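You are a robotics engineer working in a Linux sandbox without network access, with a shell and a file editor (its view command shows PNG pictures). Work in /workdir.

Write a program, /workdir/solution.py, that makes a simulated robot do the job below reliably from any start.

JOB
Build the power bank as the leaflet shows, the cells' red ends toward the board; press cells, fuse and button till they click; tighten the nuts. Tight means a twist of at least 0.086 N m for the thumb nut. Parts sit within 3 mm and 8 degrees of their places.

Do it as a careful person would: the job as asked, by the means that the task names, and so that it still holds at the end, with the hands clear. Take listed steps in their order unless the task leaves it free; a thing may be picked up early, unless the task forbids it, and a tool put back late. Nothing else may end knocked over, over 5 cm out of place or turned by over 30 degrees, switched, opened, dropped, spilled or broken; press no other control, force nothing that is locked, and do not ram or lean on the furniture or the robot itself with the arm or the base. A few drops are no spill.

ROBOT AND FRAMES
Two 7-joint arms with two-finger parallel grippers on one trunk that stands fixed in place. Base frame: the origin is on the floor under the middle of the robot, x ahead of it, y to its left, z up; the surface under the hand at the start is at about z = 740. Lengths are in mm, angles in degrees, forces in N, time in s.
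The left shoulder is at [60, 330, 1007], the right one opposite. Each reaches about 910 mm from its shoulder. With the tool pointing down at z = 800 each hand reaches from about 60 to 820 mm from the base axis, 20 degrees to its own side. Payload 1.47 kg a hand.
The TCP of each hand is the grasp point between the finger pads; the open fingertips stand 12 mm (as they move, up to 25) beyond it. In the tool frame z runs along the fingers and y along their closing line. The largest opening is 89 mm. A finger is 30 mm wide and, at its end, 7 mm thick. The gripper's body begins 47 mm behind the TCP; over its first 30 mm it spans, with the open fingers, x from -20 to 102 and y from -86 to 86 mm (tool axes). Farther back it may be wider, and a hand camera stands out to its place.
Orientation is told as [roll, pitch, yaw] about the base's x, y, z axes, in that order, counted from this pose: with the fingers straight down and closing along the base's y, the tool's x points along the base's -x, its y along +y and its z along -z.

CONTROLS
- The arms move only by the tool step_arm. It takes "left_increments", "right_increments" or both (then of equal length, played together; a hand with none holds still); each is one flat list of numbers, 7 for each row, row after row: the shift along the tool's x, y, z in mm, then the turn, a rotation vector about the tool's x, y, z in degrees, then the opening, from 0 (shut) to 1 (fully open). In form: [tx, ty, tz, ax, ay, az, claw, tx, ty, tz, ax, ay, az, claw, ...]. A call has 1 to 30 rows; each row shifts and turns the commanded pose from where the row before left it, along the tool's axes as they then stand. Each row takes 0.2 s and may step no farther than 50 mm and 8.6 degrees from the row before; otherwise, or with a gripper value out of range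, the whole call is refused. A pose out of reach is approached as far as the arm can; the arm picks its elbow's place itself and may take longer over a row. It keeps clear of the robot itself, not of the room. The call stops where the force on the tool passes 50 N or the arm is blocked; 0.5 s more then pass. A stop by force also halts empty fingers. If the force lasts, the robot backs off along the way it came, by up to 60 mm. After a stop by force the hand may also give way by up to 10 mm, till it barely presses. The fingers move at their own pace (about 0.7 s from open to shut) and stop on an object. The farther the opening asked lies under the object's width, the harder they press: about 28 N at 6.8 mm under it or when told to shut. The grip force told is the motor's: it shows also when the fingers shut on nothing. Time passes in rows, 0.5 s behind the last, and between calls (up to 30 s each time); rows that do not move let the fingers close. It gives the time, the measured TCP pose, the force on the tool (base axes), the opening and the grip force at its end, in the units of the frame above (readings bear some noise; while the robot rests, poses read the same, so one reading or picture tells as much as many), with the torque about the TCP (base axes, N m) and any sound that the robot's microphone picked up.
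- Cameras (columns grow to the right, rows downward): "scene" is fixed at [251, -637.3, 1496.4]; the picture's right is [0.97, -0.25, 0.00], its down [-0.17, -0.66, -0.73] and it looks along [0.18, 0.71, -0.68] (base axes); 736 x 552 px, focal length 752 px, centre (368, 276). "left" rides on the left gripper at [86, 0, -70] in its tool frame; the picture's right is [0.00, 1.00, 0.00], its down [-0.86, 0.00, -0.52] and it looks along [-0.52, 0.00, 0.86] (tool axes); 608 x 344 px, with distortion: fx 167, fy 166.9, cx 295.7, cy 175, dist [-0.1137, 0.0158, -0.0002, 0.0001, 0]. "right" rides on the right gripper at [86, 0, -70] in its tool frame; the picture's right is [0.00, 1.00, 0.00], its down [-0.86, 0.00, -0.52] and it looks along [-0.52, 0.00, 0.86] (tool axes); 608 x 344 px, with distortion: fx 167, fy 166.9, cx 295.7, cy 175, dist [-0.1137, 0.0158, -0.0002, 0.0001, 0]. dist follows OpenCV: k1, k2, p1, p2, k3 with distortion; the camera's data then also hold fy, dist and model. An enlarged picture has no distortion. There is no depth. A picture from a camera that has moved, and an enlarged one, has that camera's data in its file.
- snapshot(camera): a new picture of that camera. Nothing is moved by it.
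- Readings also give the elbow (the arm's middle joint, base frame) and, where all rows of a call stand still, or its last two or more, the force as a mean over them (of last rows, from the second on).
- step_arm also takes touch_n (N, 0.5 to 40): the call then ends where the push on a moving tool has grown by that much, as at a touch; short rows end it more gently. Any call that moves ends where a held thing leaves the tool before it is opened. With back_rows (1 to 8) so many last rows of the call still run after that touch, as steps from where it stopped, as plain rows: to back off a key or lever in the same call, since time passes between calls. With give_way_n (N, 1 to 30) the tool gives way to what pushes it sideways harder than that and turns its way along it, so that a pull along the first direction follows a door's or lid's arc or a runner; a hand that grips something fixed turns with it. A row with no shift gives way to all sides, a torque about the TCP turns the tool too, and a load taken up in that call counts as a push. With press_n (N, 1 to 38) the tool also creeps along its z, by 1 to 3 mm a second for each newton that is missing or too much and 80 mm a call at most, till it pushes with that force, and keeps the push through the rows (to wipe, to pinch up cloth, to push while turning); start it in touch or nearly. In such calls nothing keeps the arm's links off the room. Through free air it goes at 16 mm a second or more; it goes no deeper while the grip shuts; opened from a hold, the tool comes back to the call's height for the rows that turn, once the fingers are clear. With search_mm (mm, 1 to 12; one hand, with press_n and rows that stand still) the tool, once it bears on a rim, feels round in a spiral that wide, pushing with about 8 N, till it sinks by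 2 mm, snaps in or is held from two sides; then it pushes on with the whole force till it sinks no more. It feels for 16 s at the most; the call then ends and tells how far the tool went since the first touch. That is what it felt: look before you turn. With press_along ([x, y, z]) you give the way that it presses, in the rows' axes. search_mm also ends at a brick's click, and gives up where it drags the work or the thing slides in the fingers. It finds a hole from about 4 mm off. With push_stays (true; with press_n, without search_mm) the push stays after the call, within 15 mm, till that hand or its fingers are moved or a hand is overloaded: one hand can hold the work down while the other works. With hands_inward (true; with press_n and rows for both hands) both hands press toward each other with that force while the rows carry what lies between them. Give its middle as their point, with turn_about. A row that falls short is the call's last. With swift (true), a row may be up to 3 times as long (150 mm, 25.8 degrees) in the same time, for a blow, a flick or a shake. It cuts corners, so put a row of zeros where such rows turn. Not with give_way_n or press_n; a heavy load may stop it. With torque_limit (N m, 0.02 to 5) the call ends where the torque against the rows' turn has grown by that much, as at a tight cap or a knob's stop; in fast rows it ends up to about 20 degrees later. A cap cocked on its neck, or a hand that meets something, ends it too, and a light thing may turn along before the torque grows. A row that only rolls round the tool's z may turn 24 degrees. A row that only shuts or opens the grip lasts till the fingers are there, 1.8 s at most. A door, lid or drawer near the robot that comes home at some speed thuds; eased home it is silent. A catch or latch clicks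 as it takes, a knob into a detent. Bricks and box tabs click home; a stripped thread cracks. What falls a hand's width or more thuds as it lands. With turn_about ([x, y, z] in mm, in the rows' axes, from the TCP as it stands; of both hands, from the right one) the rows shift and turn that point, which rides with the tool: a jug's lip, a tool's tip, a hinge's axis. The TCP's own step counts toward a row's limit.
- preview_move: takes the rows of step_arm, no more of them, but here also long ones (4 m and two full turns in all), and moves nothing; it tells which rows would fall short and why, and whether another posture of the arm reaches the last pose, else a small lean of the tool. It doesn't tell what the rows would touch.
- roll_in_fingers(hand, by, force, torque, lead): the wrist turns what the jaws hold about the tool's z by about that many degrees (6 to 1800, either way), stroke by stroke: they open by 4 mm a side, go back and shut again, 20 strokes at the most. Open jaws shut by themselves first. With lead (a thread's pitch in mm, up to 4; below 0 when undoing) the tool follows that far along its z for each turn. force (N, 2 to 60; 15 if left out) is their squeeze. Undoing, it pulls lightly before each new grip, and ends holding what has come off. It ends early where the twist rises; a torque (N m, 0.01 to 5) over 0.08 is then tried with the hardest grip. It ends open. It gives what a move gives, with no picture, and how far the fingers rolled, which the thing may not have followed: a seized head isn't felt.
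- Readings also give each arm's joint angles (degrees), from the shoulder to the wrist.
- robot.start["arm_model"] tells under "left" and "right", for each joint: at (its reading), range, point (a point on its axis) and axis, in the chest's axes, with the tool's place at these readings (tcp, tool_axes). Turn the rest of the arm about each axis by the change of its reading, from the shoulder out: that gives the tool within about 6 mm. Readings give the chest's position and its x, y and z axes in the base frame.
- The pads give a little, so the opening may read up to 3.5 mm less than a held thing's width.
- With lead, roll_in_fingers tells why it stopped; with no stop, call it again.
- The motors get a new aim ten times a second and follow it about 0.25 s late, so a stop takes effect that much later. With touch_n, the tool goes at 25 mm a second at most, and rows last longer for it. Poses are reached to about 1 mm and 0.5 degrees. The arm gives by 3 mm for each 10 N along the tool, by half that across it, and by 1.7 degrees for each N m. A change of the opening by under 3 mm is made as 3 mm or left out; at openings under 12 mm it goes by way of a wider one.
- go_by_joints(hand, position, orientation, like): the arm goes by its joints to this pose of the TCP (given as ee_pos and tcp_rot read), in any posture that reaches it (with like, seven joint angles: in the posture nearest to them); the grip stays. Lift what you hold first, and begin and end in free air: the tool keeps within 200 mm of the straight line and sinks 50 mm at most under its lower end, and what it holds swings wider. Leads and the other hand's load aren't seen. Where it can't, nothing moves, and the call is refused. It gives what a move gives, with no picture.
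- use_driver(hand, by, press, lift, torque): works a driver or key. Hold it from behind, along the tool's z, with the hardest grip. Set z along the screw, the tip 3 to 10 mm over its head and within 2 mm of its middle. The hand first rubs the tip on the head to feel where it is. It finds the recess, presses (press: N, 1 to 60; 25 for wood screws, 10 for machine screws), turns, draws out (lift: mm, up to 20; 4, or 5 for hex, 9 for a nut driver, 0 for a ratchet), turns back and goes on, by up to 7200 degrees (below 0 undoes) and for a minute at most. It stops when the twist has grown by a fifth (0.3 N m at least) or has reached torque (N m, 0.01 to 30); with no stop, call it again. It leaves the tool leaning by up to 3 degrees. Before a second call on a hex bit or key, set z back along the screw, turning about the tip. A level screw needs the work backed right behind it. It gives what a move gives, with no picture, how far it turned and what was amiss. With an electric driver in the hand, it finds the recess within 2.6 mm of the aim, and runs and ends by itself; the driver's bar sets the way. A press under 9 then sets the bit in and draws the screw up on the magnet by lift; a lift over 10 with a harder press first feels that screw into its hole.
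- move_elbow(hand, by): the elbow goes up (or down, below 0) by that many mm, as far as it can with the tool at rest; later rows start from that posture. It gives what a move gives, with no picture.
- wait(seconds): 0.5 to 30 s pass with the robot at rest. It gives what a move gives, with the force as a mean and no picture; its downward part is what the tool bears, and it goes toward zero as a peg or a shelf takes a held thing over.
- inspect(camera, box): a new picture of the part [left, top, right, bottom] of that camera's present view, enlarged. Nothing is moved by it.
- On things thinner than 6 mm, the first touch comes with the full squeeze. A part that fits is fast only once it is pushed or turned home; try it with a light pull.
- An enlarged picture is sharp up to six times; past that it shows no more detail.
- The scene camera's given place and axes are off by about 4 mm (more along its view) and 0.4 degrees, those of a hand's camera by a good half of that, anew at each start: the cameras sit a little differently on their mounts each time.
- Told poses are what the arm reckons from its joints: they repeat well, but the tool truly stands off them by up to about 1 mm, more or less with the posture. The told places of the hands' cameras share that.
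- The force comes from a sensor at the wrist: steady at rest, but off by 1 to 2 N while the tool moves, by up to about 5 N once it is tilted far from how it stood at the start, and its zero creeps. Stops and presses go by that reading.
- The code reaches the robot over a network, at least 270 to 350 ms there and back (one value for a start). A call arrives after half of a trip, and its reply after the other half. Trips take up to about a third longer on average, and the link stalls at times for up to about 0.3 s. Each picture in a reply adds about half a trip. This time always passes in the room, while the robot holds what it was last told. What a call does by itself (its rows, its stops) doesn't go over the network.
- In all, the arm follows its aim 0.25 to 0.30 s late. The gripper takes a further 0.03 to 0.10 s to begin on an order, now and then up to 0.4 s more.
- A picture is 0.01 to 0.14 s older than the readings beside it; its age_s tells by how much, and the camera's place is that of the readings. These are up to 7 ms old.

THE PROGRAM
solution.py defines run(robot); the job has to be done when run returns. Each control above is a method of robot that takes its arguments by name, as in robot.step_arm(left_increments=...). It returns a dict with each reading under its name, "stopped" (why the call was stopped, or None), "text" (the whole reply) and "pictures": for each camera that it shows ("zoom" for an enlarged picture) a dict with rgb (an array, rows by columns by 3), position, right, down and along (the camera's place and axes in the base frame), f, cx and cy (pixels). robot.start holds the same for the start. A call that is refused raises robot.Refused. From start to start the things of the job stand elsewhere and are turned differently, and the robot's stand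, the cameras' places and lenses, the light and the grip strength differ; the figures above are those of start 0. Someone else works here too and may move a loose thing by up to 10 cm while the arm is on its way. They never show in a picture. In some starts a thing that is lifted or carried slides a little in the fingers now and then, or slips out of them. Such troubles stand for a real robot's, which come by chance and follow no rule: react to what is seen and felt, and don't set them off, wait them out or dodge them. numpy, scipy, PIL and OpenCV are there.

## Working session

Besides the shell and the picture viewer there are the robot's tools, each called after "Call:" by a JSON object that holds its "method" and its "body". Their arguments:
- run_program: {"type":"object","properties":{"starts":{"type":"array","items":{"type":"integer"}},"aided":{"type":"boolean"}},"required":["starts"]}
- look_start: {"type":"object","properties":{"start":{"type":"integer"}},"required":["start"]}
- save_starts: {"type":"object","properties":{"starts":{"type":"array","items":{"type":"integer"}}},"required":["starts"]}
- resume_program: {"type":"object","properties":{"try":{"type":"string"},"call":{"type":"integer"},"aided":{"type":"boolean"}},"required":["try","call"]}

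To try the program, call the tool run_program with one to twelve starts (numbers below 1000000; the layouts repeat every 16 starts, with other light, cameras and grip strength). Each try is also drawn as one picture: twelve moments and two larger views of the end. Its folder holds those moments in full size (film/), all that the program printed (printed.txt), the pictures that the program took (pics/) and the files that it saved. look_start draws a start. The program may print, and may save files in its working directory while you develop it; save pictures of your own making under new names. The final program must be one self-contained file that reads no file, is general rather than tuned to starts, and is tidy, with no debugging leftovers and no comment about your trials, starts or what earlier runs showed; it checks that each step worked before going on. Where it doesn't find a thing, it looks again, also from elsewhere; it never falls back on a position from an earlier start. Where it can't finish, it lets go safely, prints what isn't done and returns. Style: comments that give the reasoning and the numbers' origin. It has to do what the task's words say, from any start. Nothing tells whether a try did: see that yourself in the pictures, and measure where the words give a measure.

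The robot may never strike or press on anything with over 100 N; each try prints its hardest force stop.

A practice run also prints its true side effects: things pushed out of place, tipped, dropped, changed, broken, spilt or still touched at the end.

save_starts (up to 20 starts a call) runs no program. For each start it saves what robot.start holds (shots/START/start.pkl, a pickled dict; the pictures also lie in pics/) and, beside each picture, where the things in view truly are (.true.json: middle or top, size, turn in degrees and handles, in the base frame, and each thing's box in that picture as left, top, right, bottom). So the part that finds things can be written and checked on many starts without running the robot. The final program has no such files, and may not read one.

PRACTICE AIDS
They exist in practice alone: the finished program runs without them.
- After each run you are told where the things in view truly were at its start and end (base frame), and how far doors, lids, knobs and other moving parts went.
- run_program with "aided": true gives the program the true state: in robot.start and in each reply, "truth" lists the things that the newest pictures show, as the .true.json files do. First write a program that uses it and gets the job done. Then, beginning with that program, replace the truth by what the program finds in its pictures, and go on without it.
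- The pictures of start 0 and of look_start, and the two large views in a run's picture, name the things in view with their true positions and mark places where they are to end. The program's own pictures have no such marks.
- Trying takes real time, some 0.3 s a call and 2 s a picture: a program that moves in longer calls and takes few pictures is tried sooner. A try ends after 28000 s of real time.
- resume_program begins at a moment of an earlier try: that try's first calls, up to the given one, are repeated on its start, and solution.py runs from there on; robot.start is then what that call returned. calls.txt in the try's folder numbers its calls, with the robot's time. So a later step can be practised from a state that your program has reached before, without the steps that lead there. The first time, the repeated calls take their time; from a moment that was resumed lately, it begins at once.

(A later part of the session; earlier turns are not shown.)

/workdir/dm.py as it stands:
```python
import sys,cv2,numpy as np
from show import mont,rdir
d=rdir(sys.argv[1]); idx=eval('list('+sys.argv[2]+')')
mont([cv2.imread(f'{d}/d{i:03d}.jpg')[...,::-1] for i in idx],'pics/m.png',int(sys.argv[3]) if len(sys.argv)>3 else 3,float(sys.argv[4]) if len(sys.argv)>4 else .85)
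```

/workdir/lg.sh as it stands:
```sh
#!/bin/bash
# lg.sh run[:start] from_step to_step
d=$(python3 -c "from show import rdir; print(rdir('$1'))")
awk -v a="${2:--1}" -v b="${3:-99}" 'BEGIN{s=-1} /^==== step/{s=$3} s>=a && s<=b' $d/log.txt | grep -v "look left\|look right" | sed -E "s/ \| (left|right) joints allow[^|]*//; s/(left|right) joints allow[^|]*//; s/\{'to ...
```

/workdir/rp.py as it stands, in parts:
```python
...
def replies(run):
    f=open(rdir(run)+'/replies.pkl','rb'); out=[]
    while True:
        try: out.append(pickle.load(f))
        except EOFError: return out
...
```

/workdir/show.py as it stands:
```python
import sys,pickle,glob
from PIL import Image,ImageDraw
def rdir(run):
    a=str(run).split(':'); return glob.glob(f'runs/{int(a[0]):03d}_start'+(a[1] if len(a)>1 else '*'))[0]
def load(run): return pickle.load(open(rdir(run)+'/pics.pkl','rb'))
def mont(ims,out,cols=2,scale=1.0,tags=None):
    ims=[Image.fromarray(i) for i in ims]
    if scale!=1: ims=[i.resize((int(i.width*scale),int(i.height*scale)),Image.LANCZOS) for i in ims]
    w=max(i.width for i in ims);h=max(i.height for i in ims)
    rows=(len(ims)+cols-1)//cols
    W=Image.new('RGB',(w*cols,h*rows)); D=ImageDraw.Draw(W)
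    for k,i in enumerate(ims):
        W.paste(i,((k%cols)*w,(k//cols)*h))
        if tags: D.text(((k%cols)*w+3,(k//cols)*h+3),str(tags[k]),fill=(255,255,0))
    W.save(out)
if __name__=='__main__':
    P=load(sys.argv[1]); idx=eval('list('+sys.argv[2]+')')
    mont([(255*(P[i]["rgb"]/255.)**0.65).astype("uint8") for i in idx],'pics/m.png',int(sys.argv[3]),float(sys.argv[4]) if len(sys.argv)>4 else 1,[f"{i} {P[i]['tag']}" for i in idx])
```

```bash
cd /workdir && W=250 ./lg.sh 29:33 10 11 | head -52; echo; W=250 ./lg.sh 29:39 10 11 | head -50
```

```text
==== step 10 fuse call 269 t540.8 cpu 75
#270 t544.5 r 5  [557.6 -134.2 854.6] [0.0 0.4 -150.3] F [-0.5 0.0 -0.6] w 88.8 J3 -22 J7 -15 
#272 t546.5 r 4  [631.9 -92.4 854.6] [-0.3 -0.2 -150.0] F [-0.7 0.1 -0.6] w 88.8 J3 -19 J7 -16 
  @ spot fuse [631.73 -91.8  741.73  70.91  66.69  66.7 ] 0.51 [d079]
  @ spot fuse [631.73 -91.8  741.73  70.91  66.69  66.7 ] 0.51 [d080]
  @ plan left turn 1.97 28.0 [615.77 -90.82 765.18] -3.51 [d081]
#274 t552.4 r 17  [299.3 -499.4 999.9] [0.0 0.4 144.8] F [-0.5 0.0 -0.5] w 88.8 J3 -35 J7 26 
#275 t556.9 l 18  [587.9 -18.1 853.4] [0.1 0.0 120.0] F [0.7 -0.1 -0.6] w 88.8 J3 16 J7 -20 
#277 t558.9 l 4  [531.0 -86.2 854.9] [-0.2 -0.2 120.0] F [1.0 -0.3 -0.4] w 88.8 J3 17 J7 -11 
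  @ spot fuse [631.68 -91.83 741.81  70.53  67.3   67.29] 0.5 [d082]
  @ spot fuse [631.68 -91.83 741.81  70.53  67.3   67.29] 0.5 [d083]
  @ plan left turn 1.25 28.0 [615.7  -91.08 765.26] -2.69 
#279 t564.7 l 17  [615.9 -91.0 824.7] [-0.2 0.2 -2.8] F [0.8 0.1 -0.6] w 27.5 J3 34 J7 -134 
  @ measure [631.89 -91.6  742.13  70.58  67.08  67.13] 0.42 [d084]
  @ last word [631.92 -91.59 742.13  70.59  67.05  67.11] 
  @ plan left turn 1.21 28.0 [615.91 -90.76 765.56] -2.96 
#281 t567.1 l 1  [616.6 -90.4 821.1] [0.1 -0.5 -2.7] F [1.0 0.4 -0.5] w 27.5 J3 34 J7 -133 
#282 t570.9 l 15 T3 [616.2 -90.7 765.1] [0.3 0.0 -3.2] F [0.7 -0.1 -0.2] w 27.5 J3 32 J7 -133 
#283 t572.2 l 1  [616.2 -90.6 765.1] [-0.2 0.1 -3.2] F [0.8 0.2 -0.2] w 18.9 J3 32 J7 -134 
#284 t573.8 l 4  [615.5 -90.3 824.7] [-0.2 0.2 -3.2] F [0.5 0.0 -0.5] w 18.9 J3 34 J7 -134 
#285 t580.7 l 30  [515.2 -1.9 863.2] [-0.3 -33.4 -158.0] F [0.6 -0.3 -0.8] w 18.9 J3 8 J7 44 
#286 t583.8 l 11  [481.4 26.9 865.4] [-0.2 -45.2 -89.7] F [1.2 -1.0 -0.6] w 18.9 J3 9 J7 59 
#287 t589.2 r 23  [480.9 -95.6 894.6] [-0.2 44.7 -89.8] F [-0.5 -0.2 0.0] w 30.8 J3 -94 J7 -62 
#289 t591.3 r 4  [481.2 -38.6 886.6] [-0.2 44.6 -89.9] F [-0.5 -0.2 -0.5] w 30.8 J3 -98 J7 -57 
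  @ offered [-0.57  0.4   0.62 -0.26  0.05  0.68] 0.87 [d085]
  @ offered [d086]
#291 t593.1 r 1  [481.4 -34.0 881.7] [0.5 44.5 -88.9] F [-0.5 0.2 -0.2] w 30.8 J3 -99 J7 -58 
#292 t595.3 r 7 T3 [480.5 -25.0 873.7] [0.5 44.5 -88.9] F [-0.6 0.1 -0.4] w 30.8 J3 -101 J7 -57 
#293 t596.6 r 1  [481.2 -25.4 873.5] [0.6 44.5 -88.9] F [1.5 0.4 -0.1] w 18.9 J3 -101 J7 -57 
#294 t597.8 l 1  [481.4 27.0 865.3] [-0.3 -45.2 -89.8] F [0.4 -1.3 -0.2] w 30.8 J3 9 J7 59 
#295 t599.2 l 2  [480.6 70.1 907.6] [0.1 -45.2 -89.7] F [0.8 -1.5 -0.4] w 30.8 J3 6 J7 62 
#296 t602.9 l 14  [300.9 500.1 1000.5] [0.2 -0.1 -145.0] F [1.1 0.0 -0.1] w 30.8 J3 -20 J7 13 
#297 t607.3 r 18  [459.8 -329.6 980.4] [0.1 -0.3 179.9] F [-1.0 -0.1 -0.7] w 18.9 J3 -49 J7 15 
#298 t609.4 r go_by_joints {'position': [459.9 -329.8 980.2] 'orientation': [0 0 180] 'like': [0 0 0 115 0 65 0]} [460.1 -329.5 980.3] [0.3 0.0 -180.0] F [-0.8 -0.1 -0.5] w 18.9 J3 0 J7 0 
#299 t612.3 r 10  [564.8 -169.7 838.4] [-0.1 0.1 -179.9] F [-0.7 -0.4 -0.6] w 18.9 J3 8 J7 20 
  @ in hand [  9.01  -0.    26.14 127.21 127.21   0.15] [  9.    -0.18  26.55 127.2  127.2    0.16] 0.85 [d087]
  @ sight [ 556.57 -169.93  754.14    0.01   -0.11  -89.73] 0.72 [0.09 0.02 0.13] [d088]
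#301 t614.2 r 1  [564.5 -171.3 834.6] [-0.1 0.0 -180.0] F [-0.8 -0.1 -0.7] w 18.9 J3 8 J7 20 
#302 t618.3 r 20 T3 [564.9 -170.9 801.2] [0.0 0.5 -179.4] F [-0.1 0.1 0.5] w 18.9 J3 8 J7 20 | stopped in row 16 (right hand): TOUCH
  @ lowered 6.53 [ 0.38 -0.07 -6.53] 
#303 t619.5 r 2 {'press_n': 6 'press_along': [-0.2513635909432306 -0.0017293572781359413 0.9678911893749153]} [565.5 -171.2 799.3] [0.0 0.9 -179.5] F [1.4 -0.6 3.1] w 18.9 J3 8 J7 21 
#304 t620.8 r 2 {'press_n': 14 'press_along': [-0.2581172137230904 -0.0013054009748009663 0.9661127262934605]} [565.3 -171.1 798.3] [0.0 1.3 -179.5] F [0.4 -1.2 9.9] w 18.9 J3 8 J7 21 
#305 t622.0 r 2 {'press_n': 22 'press_along': [-0.2648556080080944 -0.0013054009748009665 0.9642871993514261]} [565.9 -170.9 796.3] [0.0 1.8 -179.6] F [-0.5 -3.0 18.0] w 18.9 J3 7 J7 21 
#306 t623.3 r 2 {'press_n': 30 'press_along': [-0.2732623170320543 -0.0008814406949882331 0.9619391504407301]} [565.1 -170.6 789.1] [-0.1 2.1 -179.6] F [2.2 -1.8 17.9] w 19.2 J3 7 J7 21 
#307 t624.5 r 2 {'press_n': 37 'press_along': [-0.27829524981955894 0.000794940117933268 0.9604952482944087]} [565.3 -170.0 786.5] [-0.3 2.6 -179.9] F [-0.9 -3.7 30.4] w 20.0 J3 7 J7 22 
#308 t625.8 r 2 {'press_n': 2 'press_along': [-0.2866677324981989 0.005406656105230571 0.9580148115828693]} [565.2 -170.0 786.9] [-0.2 1.5 -179.7] F [5.9 -0.1 6.8] w 20.0 J3 7 J7 21 
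#309 t627.2 r 3  [559.8 -170.5 831.8] [0.1 0.4 -179.7] F [-0.9 0.2 -0.4] w 19.2 J3 8 J7 20 
  @ SETBACK the right arm fell short 
#310 t628.2 r 1  [559.6 -170.5 838.1] [0.1 0.4 -179.7] F [-0.6 -0.1 -0.4] w 19.2 J3 8 J7 20 
  @ set down [ 568.89 -170.32  751.1     0.     -0.    -89.7 ] 
#311 t629.6 r 2  [559.8 -170.4 838.7] [0.0 -0.1 -179.7] F [-0.3 -0.1 -0.7] w 19.2 J3 8 J7 20 
#312 t632.8 r 18 T3 [560.3 -170.7 792.4] [0.0 -0.1 -179.7] F [-0.4 -0.1 -0.2] w 19.2 J3 8 J7 21 | stopped in row 12 (right hand): TOUCH

==== step 10 fuse call 361 t727.8 cpu 115
#362 t731.8 r 8  [325.6 -211.7 854.8] [-0.4 0.0 -179.9] F [0.2 0.6 -0.5] w 88.9 J3 2 J7 22 
#364 t734.0 r 4  [356.1 -126.8 855.0] [0.3 0.0 179.9] F [0.5 0.9 -0.3] w 88.9 J3 10 J7 33 
  @ spot fuse [ 410.53 -211.39  742.21   89.91   -4.31   -4.31] 0.43 [d111]
  @ spot fuse [ 410.53 -211.39  742.21   89.91   -4.31   -4.31] 0.43 [d112]
  @ plan right turn 0.38 28.0 [ 412.06 -195.45  765.65] -95.49 
#366 t738.9 r 12  [412.2 -195.7 824.5] [-0.2 0.0 -95.5] F [0.6 0.5 -0.2] w 27.7 J3 -4 J7 -64 
  @ measure [ 410.72 -211.34  742.13   89.84   -4.47   -4.49] 0.39 [d113]
  @ last word [ 410.74 -211.3   742.13   89.83   -4.52   -4.55] 
  @ plan right turn 0.38 28.0 [ 412.36 -195.35  765.55] -95.78 
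#368 t741.1 r 1  [412.3 -195.5 820.0] [-0.2 0.0 -95.6] F [0.2 0.7 -0.3] w 27.7 J3 -4 J7 -64 
#369 t745.0 r 15 T3 [412.7 -195.4 765.9] [0.1 -0.4 -96.1] F [0.4 0.8 -0.4] w 27.7 J3 -4 J7 -63 
#370 t746.3 r 1  [412.5 -195.5 765.7] [0.1 -0.4 -96.1] F [0.3 0.6 -0.2] w 18.7 J3 -4 J7 -63 
#371 t748.0 r 4  [411.9 -195.6 826.8] [0.0 -0.4 -96.1] F [0.2 0.8 -0.1] w 18.7 J3 -4 J7 -62 
#372 t754.8 r 29  [481.9 -27.8 866.5] [0.0 -45.3 90.3] F [-0.2 1.6 0.8] w 18.7 J3 -4 J7 58 
#373 t760.3 l 23  [481.1 94.0 894.8] [0.2 45.0 90.3] F [0.0 -0.3 0.7] w 30.8 J3 -94 J7 -82 
#375 t762.5 l 4  [481.9 38.6 887.3] [0.1 44.9 90.4] F [0.3 -0.2 1.2] w 30.8 J3 -99 J7 -78 
  @ offered [-1.43  1.85 -0.07 -0.51  0.03 -0.26] 0.87 [d114]
  @ offered [d115]
#377 t764.4 l 1  [483.5 32.2 883.0] [-0.5 44.7 90.0] F [0.2 -0.2 1.1] w 30.8 J3 -100 J7 -78 
#378 t766.7 l 7 T3 [482.8 23.0 874.4] [-0.5 44.7 90.0] F [-0.2 -0.4 1.2] w 30.8 J3 -103 J7 -77 
#379 t768.0 l 1  [483.1 23.2 874.4] [-0.4 44.7 89.6] F [0.9 -0.2 1.4] w 18.7 J3 -103 J7 -78 
#380 t769.3 r 1  [482.4 -27.7 866.4] [-0.1 -45.3 90.4] F [0.0 1.7 0.6] w 30.8 J3 -4 J7 57 
#381 t770.8 r 2  [481.8 -71.1 908.8] [-0.3 -45.3 90.3] F [0.0 1.7 1.0] w 30.8 J3 -7 J7 62 
#382 t774.5 r 14  [298.9 -499.4 1000.9] [-0.1 0.0 144.9] F [0.4 0.6 -0.2] w 30.8 J3 -29 J7 20 
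#383 t779.1 l 18  [460.1 329.7 980.6] [-0.2 0.2 -179.9] F [0.2 -0.7 1.2] w 18.7 J3 -37 J7 10 
#384 t781.0 l go_by_joints {'position': [460.05 329.85 980.3] 'orientation': [0 0 180] 'like': [0 0 0 115 0 65 0]} [460.1 329.7 980.2] [-0.1 0.0 -180.0] F [0.0 -0.4 1.2] w 18.7 J3 -0 J7 0 
#385 t784.8 l 14  [566.9 -71.0 838.0] [0.3 0.1 -180.0] F [0.4 -0.4 1.0] w 18.7 J3 14 J7 44 
  @ in hand [  8.86  -0.    25.81 127.18 127.18   0.23] [  8.75  -0.08  23.81 127.19 127.19   0.21] 0.83 [d116]
  @ sight [559.16 -69.48 755.53  -0.03  -0.11 -91.13] 0.73 [0.09 0.02 0.13] [d117]
#387 t786.8 l 1  [567.0 -70.8 833.9] [0.3 0.1 179.0] F [0.4 -0.4 0.9] w 18.7 J3 14 J7 43 
#388 t790.9 l 20 T3 [568.0 -71.3 800.4] [0.0 0.5 179.0] F [0.2 -0.2 1.7] w 18.7 J3 14 J7 44 | stopped in row 16 (left hand): TOUCH
  @ lowered 7.07 [ 0.66  0.69 -7.07] 
#389 t792.2 l 2 {'press_n': 6 'press_along': [-0.25091659616032297 0.005308545985863448 0.9679941534476811]} [567.5 -71.0 800.3] [0.1 0.7 179.0] F [1.7 -0.5 3.8] w 18.7 J3 14 J7 44 
#390 t793.5 l 2 {'press_n': 14 'press_along': [-0.25429399765221355 0.0036206092067083227 0.967120185884406]} [567.8 -71.5 798.0] [0.1 1.0 179.1] F [0.8 0.3 9.0] w 18.7 J3 13 J7 44 
#391 t794.8 l 2 {'press_n': 22 'press_along': [-0.25936317188116936 0.00319977705600196 0.9657745629786438]} [567.4 -71.8 796.8] [0.3 1.6 179.1] F [0.7 2.0 16.9] w 19.1 J3 13 J7 45 
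#392 t796.2 l 2 {'press_n': 30 'press_along': [-0.2694622596774362 -0.00015692666747391983 0.963010937623042]} [567.3 -71.9 793.3] [0.4 1.8 179.0] F [-1.4 4.4 23.7] w 19.1 J3 13 J7 45 
#393 t797.5 l 2 {'press_n': 37 'press_along': [-0.27281321882346066 -0.0014079214106821128 0.9620659880645106]} [567.2 -72.1 792.8] [0.8 2.3 178.9] F [-3.5 8.2 34.8] w 19.1 J3 13 J7 45 
#394 t798.8 l 2 {'press_n': 2 'press_along': [-0.2811885884282174 -0.0076674515168539455 0.9596218984178311]} [567.4 -72.4 793.1] [0.4 1.3 178.7] F [2.3 0.3 11.8] w 19.1 J3 13 J7 44 
#395 t800.0 l 2  [564.0 -70.5 826.1] [0.1 0.5 178.8] F [0.0 -0.4 0.8] w 19.1 J3 14 J7 44 
  @ SETBACK the left arm fell short 
#396 t801.1 l 1  [564.3 -71.2 835.6] [0.1 0.6 178.7] F [0.1 -0.1 0.8] w 19.1 J3 14 J7 44 
  @ set down [573.12 -71.01 751.9    0.    -0.   -91.25] 
#397 t802.5 l 2  [564.5 -71.3 835.8] [-0.1 -0.1 178.7] F [-0.1 -0.3 1.0] w 19.1 J3 14 J7 43 
#398 t805.5 l 18 T3 [564.7 -71.4 797.5] [-0.1 0.0 178.8] F [0.4 -0.2 1.6] w 19.1 J3 13 J7 44 | stopped in row 11 (left hand): TOUCH
#399 t806.9 l 1  [564.7 -71.4 797.4] [-0.1 0.0 178.8] F [0.1 -0.1 0.8] w 26.9 J3 13 J7 44 
#400 t808.4 l 2  [563.8 -71.1 833.1] [-0.1 0.0 178.7] F [0.2 -0.3 1.0] w 26.9 J3 14 J7 43 
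#401 t810.3 l 5  [498.7 -27.9 854.1] [-0.1 0.4 150.1] F [-0.1 -0.4 0.9] w 88.9 J3 21 J7 17 
#403 t812.6 l 4  [567.6 31.1 854.7] [0.2 0.0 150.1] F [-0.1 -0.2 0.8] w 88.9 J3 18 J7 8 
  @ spot fuse [571.12 -72.01 742.6   69.28  69.28  69.28] 0.0 [d118]
```

```bash
cd /workdir && for s in 32 36 37; do echo "--- $s"; W=250 ./lg.sh 29:$s 10 10 | grep -A22 "in hand" | sed -E "s/'press_along': \[[^]]*\]//" | head -24; done; echo '--- 28'; W=250 ./lg.sh 28:3 10 10 | grep -A16 "in hand" | sed -E "s/'press_along': \[[^]]*\]//"
```

```text
--- 32
  @ in hand [  8.98  -0.    25.88 127.25 127.25   0.07] [  9.26   0.2   25.23 127.22 127.22   0.11] 0.87 [d116]
  @ sight [408.02 -17.72 754.86  -0.04  -0.15 -89.92] 0.71 [0.09 0.02 0.13] [d117]
#352 t720.9 r 1  [415.2 -19.3 832.1] [0.4 0.3 -180.0] F [-0.1 0.3 -0.2] w 18.7 J3 22 J7 47 
#353 t725.0 r 20 T3 [416.1 -18.5 800.0] [0.4 0.3 -180.0] F [0.1 -0.1 0.8] w 18.7 J3 21 J7 49 | stopped in row 17 (right hand): TOUCH
  @ lowered 5.92 [ 0.36  0.13 -5.91] 
#354 t726.3 r 2 {'press_n': 6 } [415.9 -18.3 799.7] [0.3 0.6 180.0] F [0.4 -1.5 4.9] w 18.7 J3 21 J7 49 
#355 t727.6 r 2 {'press_n': 14 } [416.7 -19.2 797.4] [0.4 0.9 179.8] F [1.0 -3.7 9.9] w 18.7 J3 20 J7 50 
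#356 t728.9 r 2 {'press_n': 22 } [416.5 -19.3 795.7] [0.3 1.3 179.6] F [-0.2 -6.9 19.5] w 18.7 J3 20 J7 50 
#357 t730.1 r 2 {'press_n': 30 } [417.3 -18.9 790.0] [0.1 1.6 179.5] F [4.0 -7.6 20.4] w 19.2 J3 20 J7 51 | heard: snap
#358 t731.4 r 2 {'press_n': 2 } [416.1 -18.8 790.7] [0.3 0.7 179.8] F [3.2 -1.5 3.3] w 19.2 J3 20 J7 50 
#359 t733.1 r 1  [415.6 -18.3 791.1] [0.2 0.8 179.8] F [-0.6 2.7 0.6] w 24.7 J3 20 J7 50 
#360 t734.4 r 2  [412.7 -18.8 822.1] [0.0 0.1 -179.7] F [0.6 0.1 0.2] w 25.2 J3 22 J7 47 
#361 t735.7 r 2  [424.1 -19.2 838.4] [0.3 -0.1 -179.7] F [0.3 0.6 0.1] w 88.8 J3 22 J7 45 
  @ sight [407.44 -19.21 755.05  -0.04  -0.09 -90.02] 0.68 [0.1  0.02 0.13] [d118]
  @ check [-0.7  -0.43 -0.07 -0.03  0.47 -0.28] 0.88 0.67 [d119]
--- 36
  @ in hand [   9.2    -0.     26.12 -127.23 -127.23    0.11] [   8.95   -0.3    25.22 -127.25 -127.25    0.08] 0.81 [d145]
  @ sight [ 409.28 -120.34  755.47    0.1    -0.05  -90.02] 0.66 [0.08 0.02 0.13] [d146]
#439 t886.0 l 1  [416.4 -120.6 832.4] [-0.2 0.0 180.0] F [-0.1 -0.1 -0.2] w 18.8 J3 23 J7 61 
#440 t890.2 l 20 T3 [417.7 -122.3 799.7] [-0.2 0.0 179.9] F [0.4 -0.2 1.1] w 18.8 J3 21 J7 62 | stopped in row 17 (left hand): TOUCH
  @ lowered 4.98 [ 0.31  0.68 -4.98] 
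#441 t891.5 l 2 {'press_n': 6 } [417.4 -122.2 799.5] [0.0 0.3 179.9] F [1.1 -0.3 3.9] w 18.8 J3 21 J7 62 
#442 t892.8 l 2 {'press_n': 14 } [417.6 -122.7 798.6] [0.1 0.5 -180.0] F [0.3 2.0 10.6] w 18.8 J3 21 J7 62 
#443 t894.0 l 2 {'press_n': 22 } [417.2 -123.1 797.0] [0.2 0.9 -179.9] F [0.3 3.7 18.1] w 18.8 J3 21 J7 63 
#444 t895.3 l 2 {'press_n': 30 } [417.3 -122.8 793.2] [0.4 1.1 -180.0] F [0.2 7.5 23.1] w 19.1 J3 21 J7 63 | heard: snap
#445 t896.6 l 2 {'press_n': 2 } [416.3 -122.6 793.1] [0.1 0.4 179.9] F [1.8 0.2 6.2] w 19.1 J3 21 J7 62 
#446 t898.3 l 1  [416.1 -122.4 793.0] [0.1 0.4 179.9] F [0.0 -0.1 0.1] w 25.1 J3 21 J7 62 
#447 t899.5 l 2  [414.5 -121.8 821.0] [-0.3 -0.1 179.9] F [-0.2 0.1 -0.2] w 25.1 J3 22 J7 61 
#448 t901.4 l 2  [425.3 -120.5 837.8] [-0.1 -0.3 179.9] F [0.0 -0.1 -0.1] w 88.8 J3 22 J7 60 
  @ sight [ 407.31 -120.09  755.27    0.03   -0.02  -90.65] 0.72 [0.09 0.02 0.12] [d147]
  @ check [ 0.05 -1.17  0.12 -1.44 -0.5  -1.17] 0.81 0.8 [d148]
--- 37
  @ in hand [  8.77  -0.    25.9  127.27 127.27   0.03] [  8.69   0.43  25.35 127.26 127.27   0.03] 0.93 [d093]
  @ sight [409.7  -17.3  754.85   0.26  -0.21 -89.95] 0.74 [0.09 0.02 0.14] [d094]
#312 t647.7 l 1  [418.0 -17.6 834.2] [-0.3 0.3 -179.7] F [-0.6 -0.2 -0.1] w 18.7 J3 23 J7 52 
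#313 t651.8 l 20 T3 [418.4 -18.2 801.3] [-0.2 0.6 -179.7] F [-0.8 -0.7 0.9] w 18.7 J3 21 J7 54 | stopped in row 16 (left hand): TOUCH
  @ lowered 7.07 [ 0.53  0.36 -7.06] 
#314 t653.1 l 2 {'press_n': 6 } [418.4 -18.5 800.6] [-0.2 0.6 179.9] F [1.0 -0.7 4.3] w 18.7 J3 21 J7 53 
#315 t654.4 l 2 {'press_n': 14 } [418.2 -19.0 798.9] [-0.1 0.9 179.9] F [0.1 0.8 11.4] w 18.7 J3 21 J7 54 
#316 t655.7 l 2 {'press_n': 22 } [418.1 -20.2 797.4] [0.1 1.3 179.9] F [-0.8 1.3 19.6] w 19.2 J3 21 J7 54 
#317 t657.0 l 2 {'press_n': 30 } [418.2 -20.3 793.3] [0.7 1.3 180.0] F [0.2 2.5 23.6] w 19.2 J3 21 J7 54 | heard: snap
#318 t658.5 l 2 {'press_n': 2 } [417.0 -19.8 793.6] [0.2 0.7 179.8] F [2.7 -2.7 3.9] w 19.2 J3 21 J7 54 
#319 t660.2 l 1  [416.9 -19.7 793.5] [0.2 0.8 179.8] F [-0.6 -0.1 0.0] w 25.2 J3 21 J7 54 
#320 t661.5 l 2  [415.2 -17.5 821.5] [0.0 0.3 179.8] F [-0.7 -0.1 -0.2] w 25.2 J3 22 J7 52 
#321 t662.9 l 2  [426.0 -17.4 838.0] [-0.2 -0.5 -179.9] F [-0.6 -0.3 0.0] w 88.9 J3 22 J7 50 
  @ sight [406.84 -18.08 755.25   0.15  -0.22 -90.96] 0.59 [0.09 0.02 0.12] [d095]
  @ check [-0.08  0.36  0.13 -0.45 -0.59 -0.84] 0.77 0.77 [d096]
--- 28
  @ in hand [   9.08   -0.     25.78 -127.24 -127.24    0.09] [   9.34   -0.36   26.32 -127.18 -127.18    0.23] 0.82 [d006]
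  @ sight [ 406.1  -120.62  754.12   -0.01   -0.06  -89.82] 0.64 [0.09 0.02 0.14] [d007]
#319 t694.6 r 1  [414.0 -121.5 833.6] [-0.1 -0.1 -179.8] F [0.9 0.7 -0.5] w 18.9 J3 18 J7 31 
#320 t699.0 r 20 T3 [415.0 -121.9 799.9] [0.1 0.1 -179.8] F [1.2 0.4 0.2] w 18.9 J3 17 J7 33 | stopped in row 18 (right hand): TOUCH
  @ lowered 5.43 [ 1.04  0.04 -5.43] 
#321 t700.2 r 2 {'press_n': 6 } [415.3 -121.9 798.7] [0.1 0.4 -179.9] F [2.5 -0.7 3.8] w 18.9 J3 17 J7 34 
#322 t701.6 r 2 {'press_n': 14 } [415.3 -121.4 797.3] [0.1 0.5 179.8] F [2.8 -0.8 9.9] w 18.9 J3 17 J7 34 
#323 t702.9 r 2 {'press_n': 22 } [415.8 -121.1 795.7] [0.1 0.8 179.7] F [0.7 -3.0 20.3] w 18.9 J3 17 J7 35 
#324 t704.1 r 2 {'press_n': 30 } [416.5 -121.3 790.9] [-0.1 1.1 179.7] F [3.4 -3.1 20.5] w 19.2 J3 17 J7 35 | heard: snap
#325 t705.4 r 2 {'press_n': 2 } [415.6 -121.1 791.7] [0.0 0.5 179.9] F [6.7 2.0 2.3] w 19.2 J3 17 J7 34 
#326 t707.0 r 1  [415.4 -120.7 791.9] [0.0 0.6 179.9] F [0.8 2.9 -0.4] w 25.0 J3 17 J7 34 
#327 t708.4 r 2  [411.9 -122.0 821.6] [0.2 -0.2 179.9] F [1.1 0.4 -0.6] w 25.3 J3 18 J7 32 
#328 t709.7 r 2  [422.3 -121.8 838.0] [0.1 -0.1 179.8] F [0.6 0.5 -0.8] w 89.0 J3 18 J7 31 
  @ sight [ 406.63 -120.64  754.54   -0.03   -0.12  -89.84] 0.63 [0.1  0.02 0.14] [d008]
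  @ check [-0.49 -0.44  0.06  0.02  0.59 -0.35] 0.81 0.67 [d009]
```

```bash
cd /workdir && cat sol/02_models.py; ls; ls runs
```

```text
# ---------------------------------------------------------------- solid models

LYING_X = turn(y=90)  # takes a prism's own z axis to x
LYING_Y = turn(x=90)  # takes it to -y, and the prism's y to z


@dataclass
class Prism:
    """A convex outline drawn out along z. With bottom == top it is a mark on a face."""
    outline: np.ndarray
    bottom: float
    top: float
    tint: str = None
    axes: np.ndarray = field(default_factory=lambda: np.eye(3))
    rounding: tuple = (0, 0)  # radii of the bottom and top edges

    def corners(self, z):
        return np.column_stack([self.outline, np.full(len(self.outline), z)]) @ self.axes.T

    def normals(self):
        """Outward normals of the sides, the bottom and the top."""
        edge = np.roll(self.outline, -1, 0) - self.outline
        sides = unit(np.column_stack([edge[:, 1], -edge[:, 0], np.zeros(len(edge))]))
        return np.vstack([sides, -UP, UP]) @ self.axes.T


def box(x, y, z, tint=None, rounding=0):
    (x0, x1), (y0, y1) = sorted(x), sorted(y)
    return Prism(np.array([[x0, y0], [x1, y0], [x1, y1], [x0, y1]], float), *z, tint, rounding=(rounding, rounding))


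def rod(x, y, diameter, z, tint=None, axes=np.eye(3), rounding=(0, 0)):
    angles = np.arange(28) * 2 * np.pi / 28
    outline = np.column_stack([np.cos(angles), np.sin(angles)]) * diameter / 2 + [x, y]
    return Prism(outline, *z, tint, axes, rounding)


def about(middle, size):
    return middle - size / 2, middle + size / 2


class Model:
    """Prisms, with points sampled along their edges (those above z = lowest) for fitting to pictures."""

    def __init__(self, prisms, spacing=1.0, lowest=-np.inf):
        self.solids, self.colours = [p for p in prisms if p.top > p.bottom], {p.tint for p in prisms}
        self.corners = np.vstack([p.corners(z) for p in self.solids for z in (p.bottom, p.top)])
        self.planes = np.vstack([p.normals() for p in self.solids])
        self.offsets = np.concatenate([
            (p.normals() @ np.vstack([p.corners(p.bottom), p.corners(p.top)]).T).max(1) for p in self.solids])
        self.first_plane = np.cumsum([0] + [len(p.outline) + 2 for p in self.solids[:-1]])
        samples = []
        for prism in prisms:
            for start, end, face_a, face_b, smooth, radius in self.edges(prism):
                count = max(1, round(np.linalg.norm(end - start) / spacing))
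                for t in (np.arange(count) + 0.5) / count:
                    samples.append((start + t * (end - start), unit(end - start), face_a, face_b, smooth, radius,
                                    TINTS.index(prism.tint) if prism.tint else -1))
        (self.points, self.tangents, self.face_a, self.face_b,
         self.smooth, self.radii, self.tints) = map(np.array, zip(*(s for s in samples if s[0][2] > lowest)))

    @staticmethod
    def edges(prism):
        low, high, normals = prism.corners(prism.bottom), prism.corners(prism.top), prism.normals()
        count = len(low)
        for i in range(count):
            j = (i + 1) % count
            if prism.top == prism.bottom:
                yield high[i], high[j], normals[-1], normals[-1], False, 0
            else:
                yield low[i], low[j], normals[i], normals[-2], False, prism.rounding[0]
                yield high[i], high[j], normals[i], normals[-1], False, prism.rounding[1]
                yield low[j], high[j], normals[i], normals[j], count > 8, min(prism.rounding) * (count <= 8)

    def contains(self, points):
        return (np.maximum.reduceat(points @ self.planes.T - self.offsets, self.first_plane, 1) < 0).any(1)

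    def hides(self, points, eye):
        """Which points lie behind or within a solid, seen from the eye (both in the model's frame)."""
        depth = points @ self.planes.T - self.offsets + 0.1  # the margin keeps a solid from hiding its own edges
        rate = (eye - points) @ self.planes.T
        cross = -depth / np.where(np.abs(rate) < 1e-9, 1e-9, rate)
        enter = np.maximum.reduceat(np.where(rate <= -1e-9, cross, 0), self.first_plane, 1)
        leave = np.minimum.reduceat(np.where(rate > -1e-9, cross, 1), self.first_plane, 1)
        return (np.maximum(enter, 0) < leave).any(1)


# The kit's measures, taken from enlarged pictures of its parts. The case's frame
# stands on the table under its middle, with the board's end toward -y.
TINTS = ["table", "wood", "grey", "black", "green", "blue", "clear", "red", "orange", "brass"]
JIG_TOP, FLOOR, RIB_TOP, RIM, STUD_TOP = 7.0, 10.4, 19.2, 37.0, 49.0
CELL_D = 18.3
CELL_TOP = FLOOR + CELL_D
BOARD_Y, BOARD_Z = -74.5, 14.3
PLATE_Y = (-45.7, 24.2, 94.05)
BAY_X, BAY_Y = (-11.1, 11.1), (-10.75, 59.1)
STUDS = ((-19.5, -104.05), (19.5, 104.05), (19.5, -104.05), (-19.5, 104.05))  # crosswise, as nuts are tightened


def case_prisms():
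    prisms = [box((-25, 25), (-109, 109), (JIG_TOP, FLOOR))]
    a, b, c = PLATE_Y  # the ribs leave 4 mm slots for the plates
    ribs = ((a - 4.8, a - 2), (a + 2, b - 2), (b + 2, c - 2), (c + 2, c + 4.8))
    prisms += [box((-1.4, 1.4), y, (FLOOR, RIB_TOP)) for y in ribs]
    for side in (-1, 1):
        prisms += [box((25.05 * side, 28 * side), (-112, 112), (JIG_TOP, RIM)),
                   box((-25, 25), (109.1 * side, 112 * side), (JIG_TOP, RIM))]
        prisms += [box((20.8 * side, 25.05 * side), y, (FLOOR, RIB_TOP)) for y in ribs]
        prisms += [box((14.1 * side, 25.05 * side), (99.1 * end, 109.1 * end), (FLOOR, RIM)) for end in (-1, 1)]
        for y, shift in ((y, shift) for y in BAY_Y for shift in (-8.75, 8.75)):  # the clamps' guides
            prisms.append(box((22.1 * side, 25.05 * side), about(y + shift, 2.3), (RIB_TOP, 36)))
        for y in BAY_Y:  # the plus and minus signs
            prisms += [box(about(11.1 * side, 8.6), about(y - 23.4, 1.9), (FLOOR, FLOOR)),
                       box(about(11.1 * side, 1.9), about(y - 23.4, 8.6), (FLOOR, FLOOR)),
                       box(about(11.1 * side, 1.9), about(y + 23.15, 7.8), (FLOOR, FLOOR))]
    prisms += [rod(x, y, 4, (RIM, STUD_TOP - 0.8)) for x, y in STUDS]
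    for x, y in ((0, -91), (16, -58), (-16, -58)):  # the board's pegs
        prisms += [rod(x, y, 8, (FLOOR, BOARD_Z)), rod(x, y, 4, (BOARD_Z, 19.2))]
    return prisms


CASE = Model(case_prisms(), 1.5)

# Each part's frame is at its middle, with z up as it sits in the power bank.
PLATE_PRISMS = [box((-24.5, 24.5), (-1.55, 1.55), (-12, 12), "green"),
                *(rod(x, -2.4, 10, (1.55, 1.55), axes=turn(z=face) @ LYING_Y) for x in BAY_X for face in (0, 180))]
PLATE, SLOTTED_PLATE = Model(PLATE_PRISMS), Model(PLATE_PRISMS, lowest=-1)  # a slot hides the lower half
CELL = Model([rod(0, 0, CELL_D, (-32.3, 24), "blue", LYING_X),  # a small nub at the red end makes up the 65 mm
              rod(0, 0, CELL_D, (24, 31), "red", LYING_X)])
CLAMP = Model([box((-24.5, 24.5), (-7, 7), (-2.3, 2.3), "black"), box((-23.7, 23.7), (-6.2, 6.2), (-3.7, 3.7))])
BOARD = Model([  # its frame is at the middle of the card
    box((-22.5, 22.5), (-23.4, 23.4), (-1, 1), "green"),
    box((-8, 8), (-8, 8), (1, 13), rounding=1.6),                    # the switch
    rod(0, 0, 3.9, (13, 17.2), rounding=(0, 0.8)),                   # its stem
    box((-9.85, 11.85), (12.2, 21.95), (1, 8.8)),                    # the fuse's holder
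    box(about(0.95, 15), about(17.1, 3.0), (8.8, 8.8)),              # its slot
    box(about(-0.8, 8.1), (-23.35, -16.5), (1, 4.1), rounding=1),    # the socket
    *(box(about(x, a), about(y, b), (1, 2))                          # the chips
      for x, y, a, b in ((14, -14.5, 8, 8.7), (-15.5, -0.5, 8.8, 8.9), (15.6, 11.5, 5.7, 6.9))),
    *(rod(x, y, 5, (1, 1)) for x, y in ((16.5, 0), (-16.5, 16), (-16.5, -16)))])
CAP = Model([rod(0, 0, 13, (-8, 8), "red", rounding=(0, 1.26))], 0.7)
BLADE = np.array([(5.5, -1), (10.3, -1), (11.9, -0.4), (11.9, 0.4), (10.3, 1), (5.5, 1)])  # from the side, tapered
FUSE = Model([box((-9.5, 9.5), (-2.6, 2.6), (-5.5, 5.5), "orange", 1.1),  # its frame is at the middle of the body
              *(Prism(BLADE, *about(x, 5.2), axes=LYING_X) for x in (-4.4, 4.4))], 0.7)
COVER = Model([box((-112, 112), (-28, 28), (-2.5, 2.5), "clear"), rod(-BOARD_Y, 0, 16, (2.5, 2.5))], 2.0)
NUT = Model([rod(0, 0, 15.8, (-3.7, 5.5), "brass"), rod(0, 0, 11, (-5.5, -3.7)), rod(0, 0, 4.65, (5.5, 5.5))], 0.7)


def fingertip(opening):
    """How far the fingertips stand beyond the TCP: they swing back as the fingers open."""
    return float(np.interp(opening, [0, 13, 26, 44, 56, 67, 89], [24.5, 25.2, 25.3, 23.7, 22.0, 19.5, 12.4]))


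def fingers(opening):
    """The fingers in the tool's frame, a little oversize, as things that hide others."""
    tip, inner = fingertip(opening), opening / 2
    prisms = []
    for side in (-1, 1):
        prisms += [box((-16, 16), (side * inner, side * (inner + 9)), (tip - 20, tip + 0.5)),
                   box((-17, 17), (side * inner, side * (inner + 16)), (tip - 45, tip - 17)),
                   box((-17, 17), (side * inner, side * (inner + 40)), (-60, tip - 38))]
    return Model(prisms, 100)


build.py
cal10.pkl
dev.py
devpart.py
dm.py
exp
fits.pkl
geo.py
he0.npy
lg.sh
looks.py
mont.py
pics
rp.py
runs
shots
show.py
sol
solution.py
start0
t1.py
t10.py
t11.py
t12.py
t13.py
t14.py
t15.py
t16.py
t17.py
t18.py
t19.py
t2.py
t20.py
t3.py
t4.py
t5.py
t6.py
t7.py
t8.py
t9.py
002_start1
003_start0
004_start0
005_start0
006_start0
007_start0
008_start0
009_start0
010_start1
010_start12
010_start15
010_start6
011_start10
011_start11
011_start13
011_start14
011_start16
011_start2
011_start3
011_start4
011_start5
011_start7
011_start8
011_start9
012_start0
013_start0
013_start2
014_start17
014_start19
014_start22
014_start26
014_start27
014_start28
014_start29
014_start31
015_start17
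016_start17
017_start17
018_start0
019_start0
020_start0
020_start3
020_start7
021_start0
022_start3
023_start3
024_start3
025_start3
026_start3
027_start3
028_start3
029_start32
029_start33
029_start34
029_start36
029_start37
029_start38
029_start39
029_start42
```

```bash
cd /workdir && cat rp.py; python3 - <<'E'
import pickle
f=open('runs/029_start39/replies.pkl','rb'); R=[]
while True:
    try: R.append(pickle.load(f))
    except EOFError: break
for i,r in enumerate(R):
    t=r.get('text','')
    if 'heard' in t: print(i, [l for l in t.split('\n') if 'heard' in l])
print(R[393]['text'])
for i in range(388,400): print(i,R[i].get('left_force'),R[i].get('left_moment'),R[i].get('left_grip_force'))
E
W=200 ./lg.sh 29:39 10 11 | sed -n 48,110p; ls runs/029_start39/ | grep -v jpg; ls runs/029_start39/film
```

```text
import pickle,sys,numpy as np
from show import rdir
def replies(run):
    f=open(rdir(run)+'/replies.pkl','rb'); out=[]
    while True:
        try: out.append(pickle.load(f))
        except EOFError: return out
if __name__=='__main__':
    R=replies(sys.argv[1]); h=sys.argv[2]; last=None
    for i,r in enumerate(R):
        if h+'_ee_pos' in r:
            p=np.array(r[h+'_ee_pos'])
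            if last is None or np.linalg.norm(p-last)>15 or 'elbow' in r['text'][-200:]:
                print(i,r['time'],r[h+'_ee_pos'],r[h+'_tcp_rot'],r[h+'_joint angles'],r[h+'_elbow']); last=p
171 ['heard: snap']
197 ['heard: snap']
222 ['heard: snap']
247 ['heard: snap']
time: 797.5
left_ee_pos: [567.2, -72.1, 792.8]
left_tcp_rot: [0.8, 2.3, 178.9]
left_force: [-3.5, 8.2, 34.8]
left_mean force: [-2.84, 7.32, 31.47]
left_moment: [0.08, -0.18, -0.01]
left_gripper_width: 19.1
left_grip_force: 28.2
left_joint angles: [28.9, 45.1, 13.1, 82.4, -12.8, 51.6, 44.8]
left_elbow: [268.0, 202.0, 1177.0]
right_ee_pos: [298.7, -498.6, 1001.2]
right_tcp_rot: [0.0, 0.0, 144.9]
right_force: [0.4, 0.8, -0.2]
right_mean force: [0.47, 0.77, -0.17]
right_moment: [-0.12, 0.05, 0.0]
right_gripper_width: 30.8
right_grip_force: 0.0
right_joint angles: [2.0, -42.9, -28.8, 142.8, -19.6, 77.1, 19.8]
right_elbow: [-104.8, -361.2, 1252.8]
left joints allow a turn about the tool's z of: [240.0, -160.0]
chest position: [-0.6, 0.4, 1007.0]
chest axes: [[1.0, 0.0, 0.0007], [0.0, 1.0, -0.0003], [-0.0007, 0.0003, 1.0]]
388 [0.2, -0.2, 1.7] [0.02, 0.02, 0.01] 27.9
389 [1.7, -0.5, 3.8] [0.01, 0.0, 0.0] 28.2
390 [0.8, 0.3, 9.0] [0.12, -0.07, 0.01] 27.7
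391 [0.7, 2.0, 16.9] [0.17, -0.11, 0.01] 28.3
392 [-1.4, 4.4, 23.7] [0.19, -0.18, 0.06] 27.5
393 [-3.5, 8.2, 34.8] [0.08, -0.18, -0.01] 28.2
394 [2.3, 0.3, 11.8] [-0.01, -0.08, -0.02] 27.8
395 [0.0, -0.4, 0.8] [0.07, 0.0, 0.0] 28.1
396 [0.1, -0.1, 0.8] [0.02, 0.02, -0.01] 28.4
397 [-0.1, -0.3, 1.0] [0.04, -0.01, -0.01] 27.8
398 [0.4, -0.2, 1.6] [0.02, 0.0, 0.0] 27.7
399 [0.1, -0.1, 0.8] [0.01, 0.02, 0.0] 0.1
#401 t810.3 l 5  [498.7 -27.9 854.1] [-0.1 0.4 150.1] F [-0.1 -0.4 0.9] w 88.9 J3 21 J7 17 
#403 t812.6 l 4  [567.6 31.1 854.7] [0.2 0.0 150.1] F [-0.1 -0.2 0.8] w 88.9 J3 18 J7 8 
  @ spot fuse [571.12 -72.01 742.6   69.28  69.28  69.28] 0.0 [d118]
  @ spot fuse [571.12 -72.01 742.6   69.28  69.28  69.28] 0.0 [d119]
  @ spot fuse [559.12 -82.01 742.6   69.28  69.28  69.28] 0.0 [d120]
  @ spot fuse [559.12 -82.01 742.6   69.28  69.28  69.28] 0.0 [d121]
#405 t817.3 l 12  [500.4 200.7 1040.1] [0.0 0.0 89.9] F [0.3 -0.7 0.5] w 88.9 J3 19 J7 -75 
#406 t821.7 r 17  [500.7 -199.2 1040.3] [-0.1 -0.1 -90.3] F [0.0 0.8 -0.2] w 88.9 J3 -29 J7 -71 
#415 t831.3 l 17  [299.2 499.0 1000.7] [0.1 0.1 -145.1] F [0.1 -0.8 0.8] w 88.9 J3 4 J7 -3 
#416 t834.5 r 11  [501.3 -110.4 854.9] [0.0 -0.1 -149.8] F [0.1 0.8 0.1] w 88.9 J3 -27 J7 -10 
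#418 t836.7 r 4  [575.1 -67.6 855.7] [0.0 -0.1 -149.7] F [0.3 0.7 -0.2] w 88.9 J3 -24 J7 -12 
  @ spot fuse [570.   -71.   741.6   69.28  69.28  69.28] 0.0 [d122]
  @ spot fuse [570.   -71.   741.6   69.28  69.28  69.28] 0.0 [d123]
  @ spot fuse [558.   -79.   741.6   69.28  69.28  69.28] 0.0 [d124]
  @ spot fuse [558.   -79.   741.6   69.28  69.28  69.28] 0.0 [d125]
  @ spot fuse [559.   -67.   741.6   69.28  69.28  69.28] 0.0 [d126]
  @ spot fuse [559.   -67.   741.6   69.28  69.28  69.28] 0.0 [d127]
  @ spot fuse [569.   -83.   741.6   69.28  69.28  69.28] 0.0 [d128]
  @ spot fuse [569.   -83.   741.6   69.28  69.28  69.28] 0.0 [d129]
#420 t842.0 r 12  [399.5 -201.0 1039.2] [0.1 0.4 -90.2] F [0.0 1.0 -0.5] w 88.9 J3 -24 J7 -59 
#421 t846.4 l 17  [400.9 199.8 1040.1] [0.2 -0.1 90.0] F [0.2 -0.5 0.7] w 88.9 J3 14 J7 -74 
#430 t856.1 l 17  [299.8 500.0 1000.8] [-0.1 0.1 -144.9] F [0.6 -0.5 0.8] w 88.9 J3 4 J7 -2 
#431 t859.3 r 11  [500.8 -90.4 854.7] [0.1 -0.2 -164.9] F [0.7 0.7 -0.3] w 88.9 J3 -18 J7 9 
#433 t861.5 r 4  [552.3 -165.0 854.8] [-0.2 0.2 -165.0] F [0.4 0.8 -0.2] w 88.9 J3 -23 J7 -3 
  @ spot fuse [568.   -71.   741.6   69.28  69.28  69.28] 0.0 [d130]
  @ spot fuse [568.   -71.   741.6   69.28  69.28  69.28] 0.0 [d131]
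  @ spot fuse [560.   -60.   741.6   69.28  69.28  69.28] 0.0 [d132]
  @ spot fuse [560.   -60.   741.6   69.28  69.28  69.28] 0.0 [d133]
  @ spot fuse [569.   -83.   741.6   69.28  69.28  69.28] 0.0 [d134]
  @ spot fuse [569.   -83.   741.6   69.28  69.28  69.28] 0.0 [d135]
  @ spot fuse [558.   -48.   741.6   61.52  80.18  80.18] 0.0 [d136]
  @ spot fuse [558.   -48.   741.6   61.52  80.18  80.18] 0.0 [d137]
#435 t866.8 r 11  [589.1 -199.1 1040.0] [-0.1 0.1 -90.0] F [0.2 0.8 0.2] w 88.9 J3 -17 J7 -79 
#436 t871.2 l 17  [590.5 199.6 1039.9] [-0.1 0.0 89.8] F [0.7 -0.5 0.9] w 88.9 J3 22 J7 -73 
#445 t880.9 l 17  [299.0 499.8 1000.3] [0.0 0.0 -144.9] F [0.6 -0.5 0.9] w 88.9 J3 3 J7 -2 
#446 t884.0 r 11  [496.0 -110.7 854.6] [0.0 0.1 -150.0] F [0.0 0.8 -0.3] w 88.9 J3 -18 J7 -7 
#448 t886.3 r 4  [478.6 -22.2 854.9] [0.1 0.1 -149.9] F [0.1 0.8 -0.4] w 88.9 J3 -13 J7 3 
  @ spot fuse [570.   -71.   741.6   69.28  69.28  69.28] 0.0 [d138]
  @ spot fuse [570.   -71.   741.6   69.28  69.28  69.28] 0.0 [d139]
  @ spot fuse [573.   -86.   741.6   69.28  69.28  69.28] 0.0 [d140]
  @ spot fuse [573.   -86.   741.6   69.28  69.28  69.28] 0.0 [d141]
  @ spot fuse [572.   -98.   741.6   69.28  69.28  69.28] 0.0 [d142]
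  @ spot fuse [572.   -98.   741.6   69.28  69.28  69.28] 0.0 [d143]
#450 t891.1 r 10  [361.3 -324.9 855.3] [0.0 0.1 150.0] F [0.3 0.9 -0.4] w 88.9 J3 -27 J7 43 
#452 t893.3 r 4  [430.2 -266.4 855.0] [0.1 0.1 150.1] F [0.4 0.8 0.0] w 88.9 J3 -25 J7 44 
  @ spot fuse [ 441.61 -374.43  741.57   82.03  -43.87  -43.87] 0.17 [d144]
  @ spot fuse [ 441.61 -374.43  741.57   82.03  -43.87  -43.87] 0.17 [d145]
  @ spot fuse [ 443.5  -396.75  741.67   56.8   -85.89  -85.88] 0.11 [d146]
  @ spot fuse [ 443.5  -396.75  741.67   56.8   -85.89  -85.88] 0.11 [d147]
  @ spot fuse [ 408.22 -371.02  752.76   85.71   32.38   32.38] 0.18 [d148]
  @ spot fuse [ 408.22 -371.02  752.76   85.71   32.38   32.38] 0.18 [d149]
  @ spot fuse [ 421.31 -364.69  741.6    89.87    5.59    5.58] 0.12 [d150]
  @ spot fuse [ 421.31 -364.69  741.6    89.87    5.59    5.58] 0.12 [d151]
#454 t899.0 r 5  [487.7 -314.9 854.6] [0.0 -0.2 179.7] F [0.3 1.0 -0.3] w 88.9 J3 -31 J7 1 
#456 t901.4 r 4  [517.9 -228.7 854.6] [0.0 -0.2 -180.0] F [0.5 0.9 -0.4] w 88.9 J3 -25 J7 8 
  @ spot fuse [ 572.82 -312.8   741.55   72.15   64.62   64.62] 0.24 [d152]
  @ spot fuse [ 572.82 -312.8   741.55   72.15   64.62   64.62] 0.24 [d153]
  @ spot fuse [ 580.4  -303.    761.65    4.92  124.98  124.98] 0.15 [d154]
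  @ spot fuse [ 580.4  -303.    761.65    4.92  124.98  124.98] 0.15 [d155]
  @ spot fuse [ 572.67 -337.51  741.56   69.34   69.21   69.2 ] 0.23 [d156]
  @ spot fuse [ 572.67 -337.51  741.56   69.34   69.21   69.2 ] 0.23 [d157]
  @ spot fuse [ 578.18 -329.06  766.01   69.08   69.6    69.6 ] 0.27 [d158]
  @ spot fuse [ 578.18 -329.06  766.01   69.08   69.6    69.6 ] 0.27 [d159]
calls.txt
film
film.png
log.txt
pics
printed.txt
replies.pkl
solution.py
state.pkl
00_0s.png
01_32s.png
02_71s.png
03_127s.png
04_168s.png
05_221s.png
06_276s.png
07_346s.png
08_430s.png
09_595s.png
10_739s.png
11_909s.png
```

```bash
cd /workdir && ls runs/029_start39/pics | tail -48 | grep png | tr '\n' ' '; python3 dm.py 29:39 '[116,117,118,119,120,121]' 3 .85
```

```text
468_zoom.png 469_zoom.png 470_zoom.png 471_zoom.png 472_zoom.png 473_zoom.png 474_zoom.png 475_zoom.png 478_zoom.png 480_zoom.png 484_zoom.png 485_zoom.png 486_zoom.png 487_zoom.png 488_zoom.png 489_zoom.png 490_zoom.png 491_zoom.png 494_zoom.png 496_zoom.png 498_zoom.png 500_zoom.png 502_zoom.png 504_zoom.png 
```

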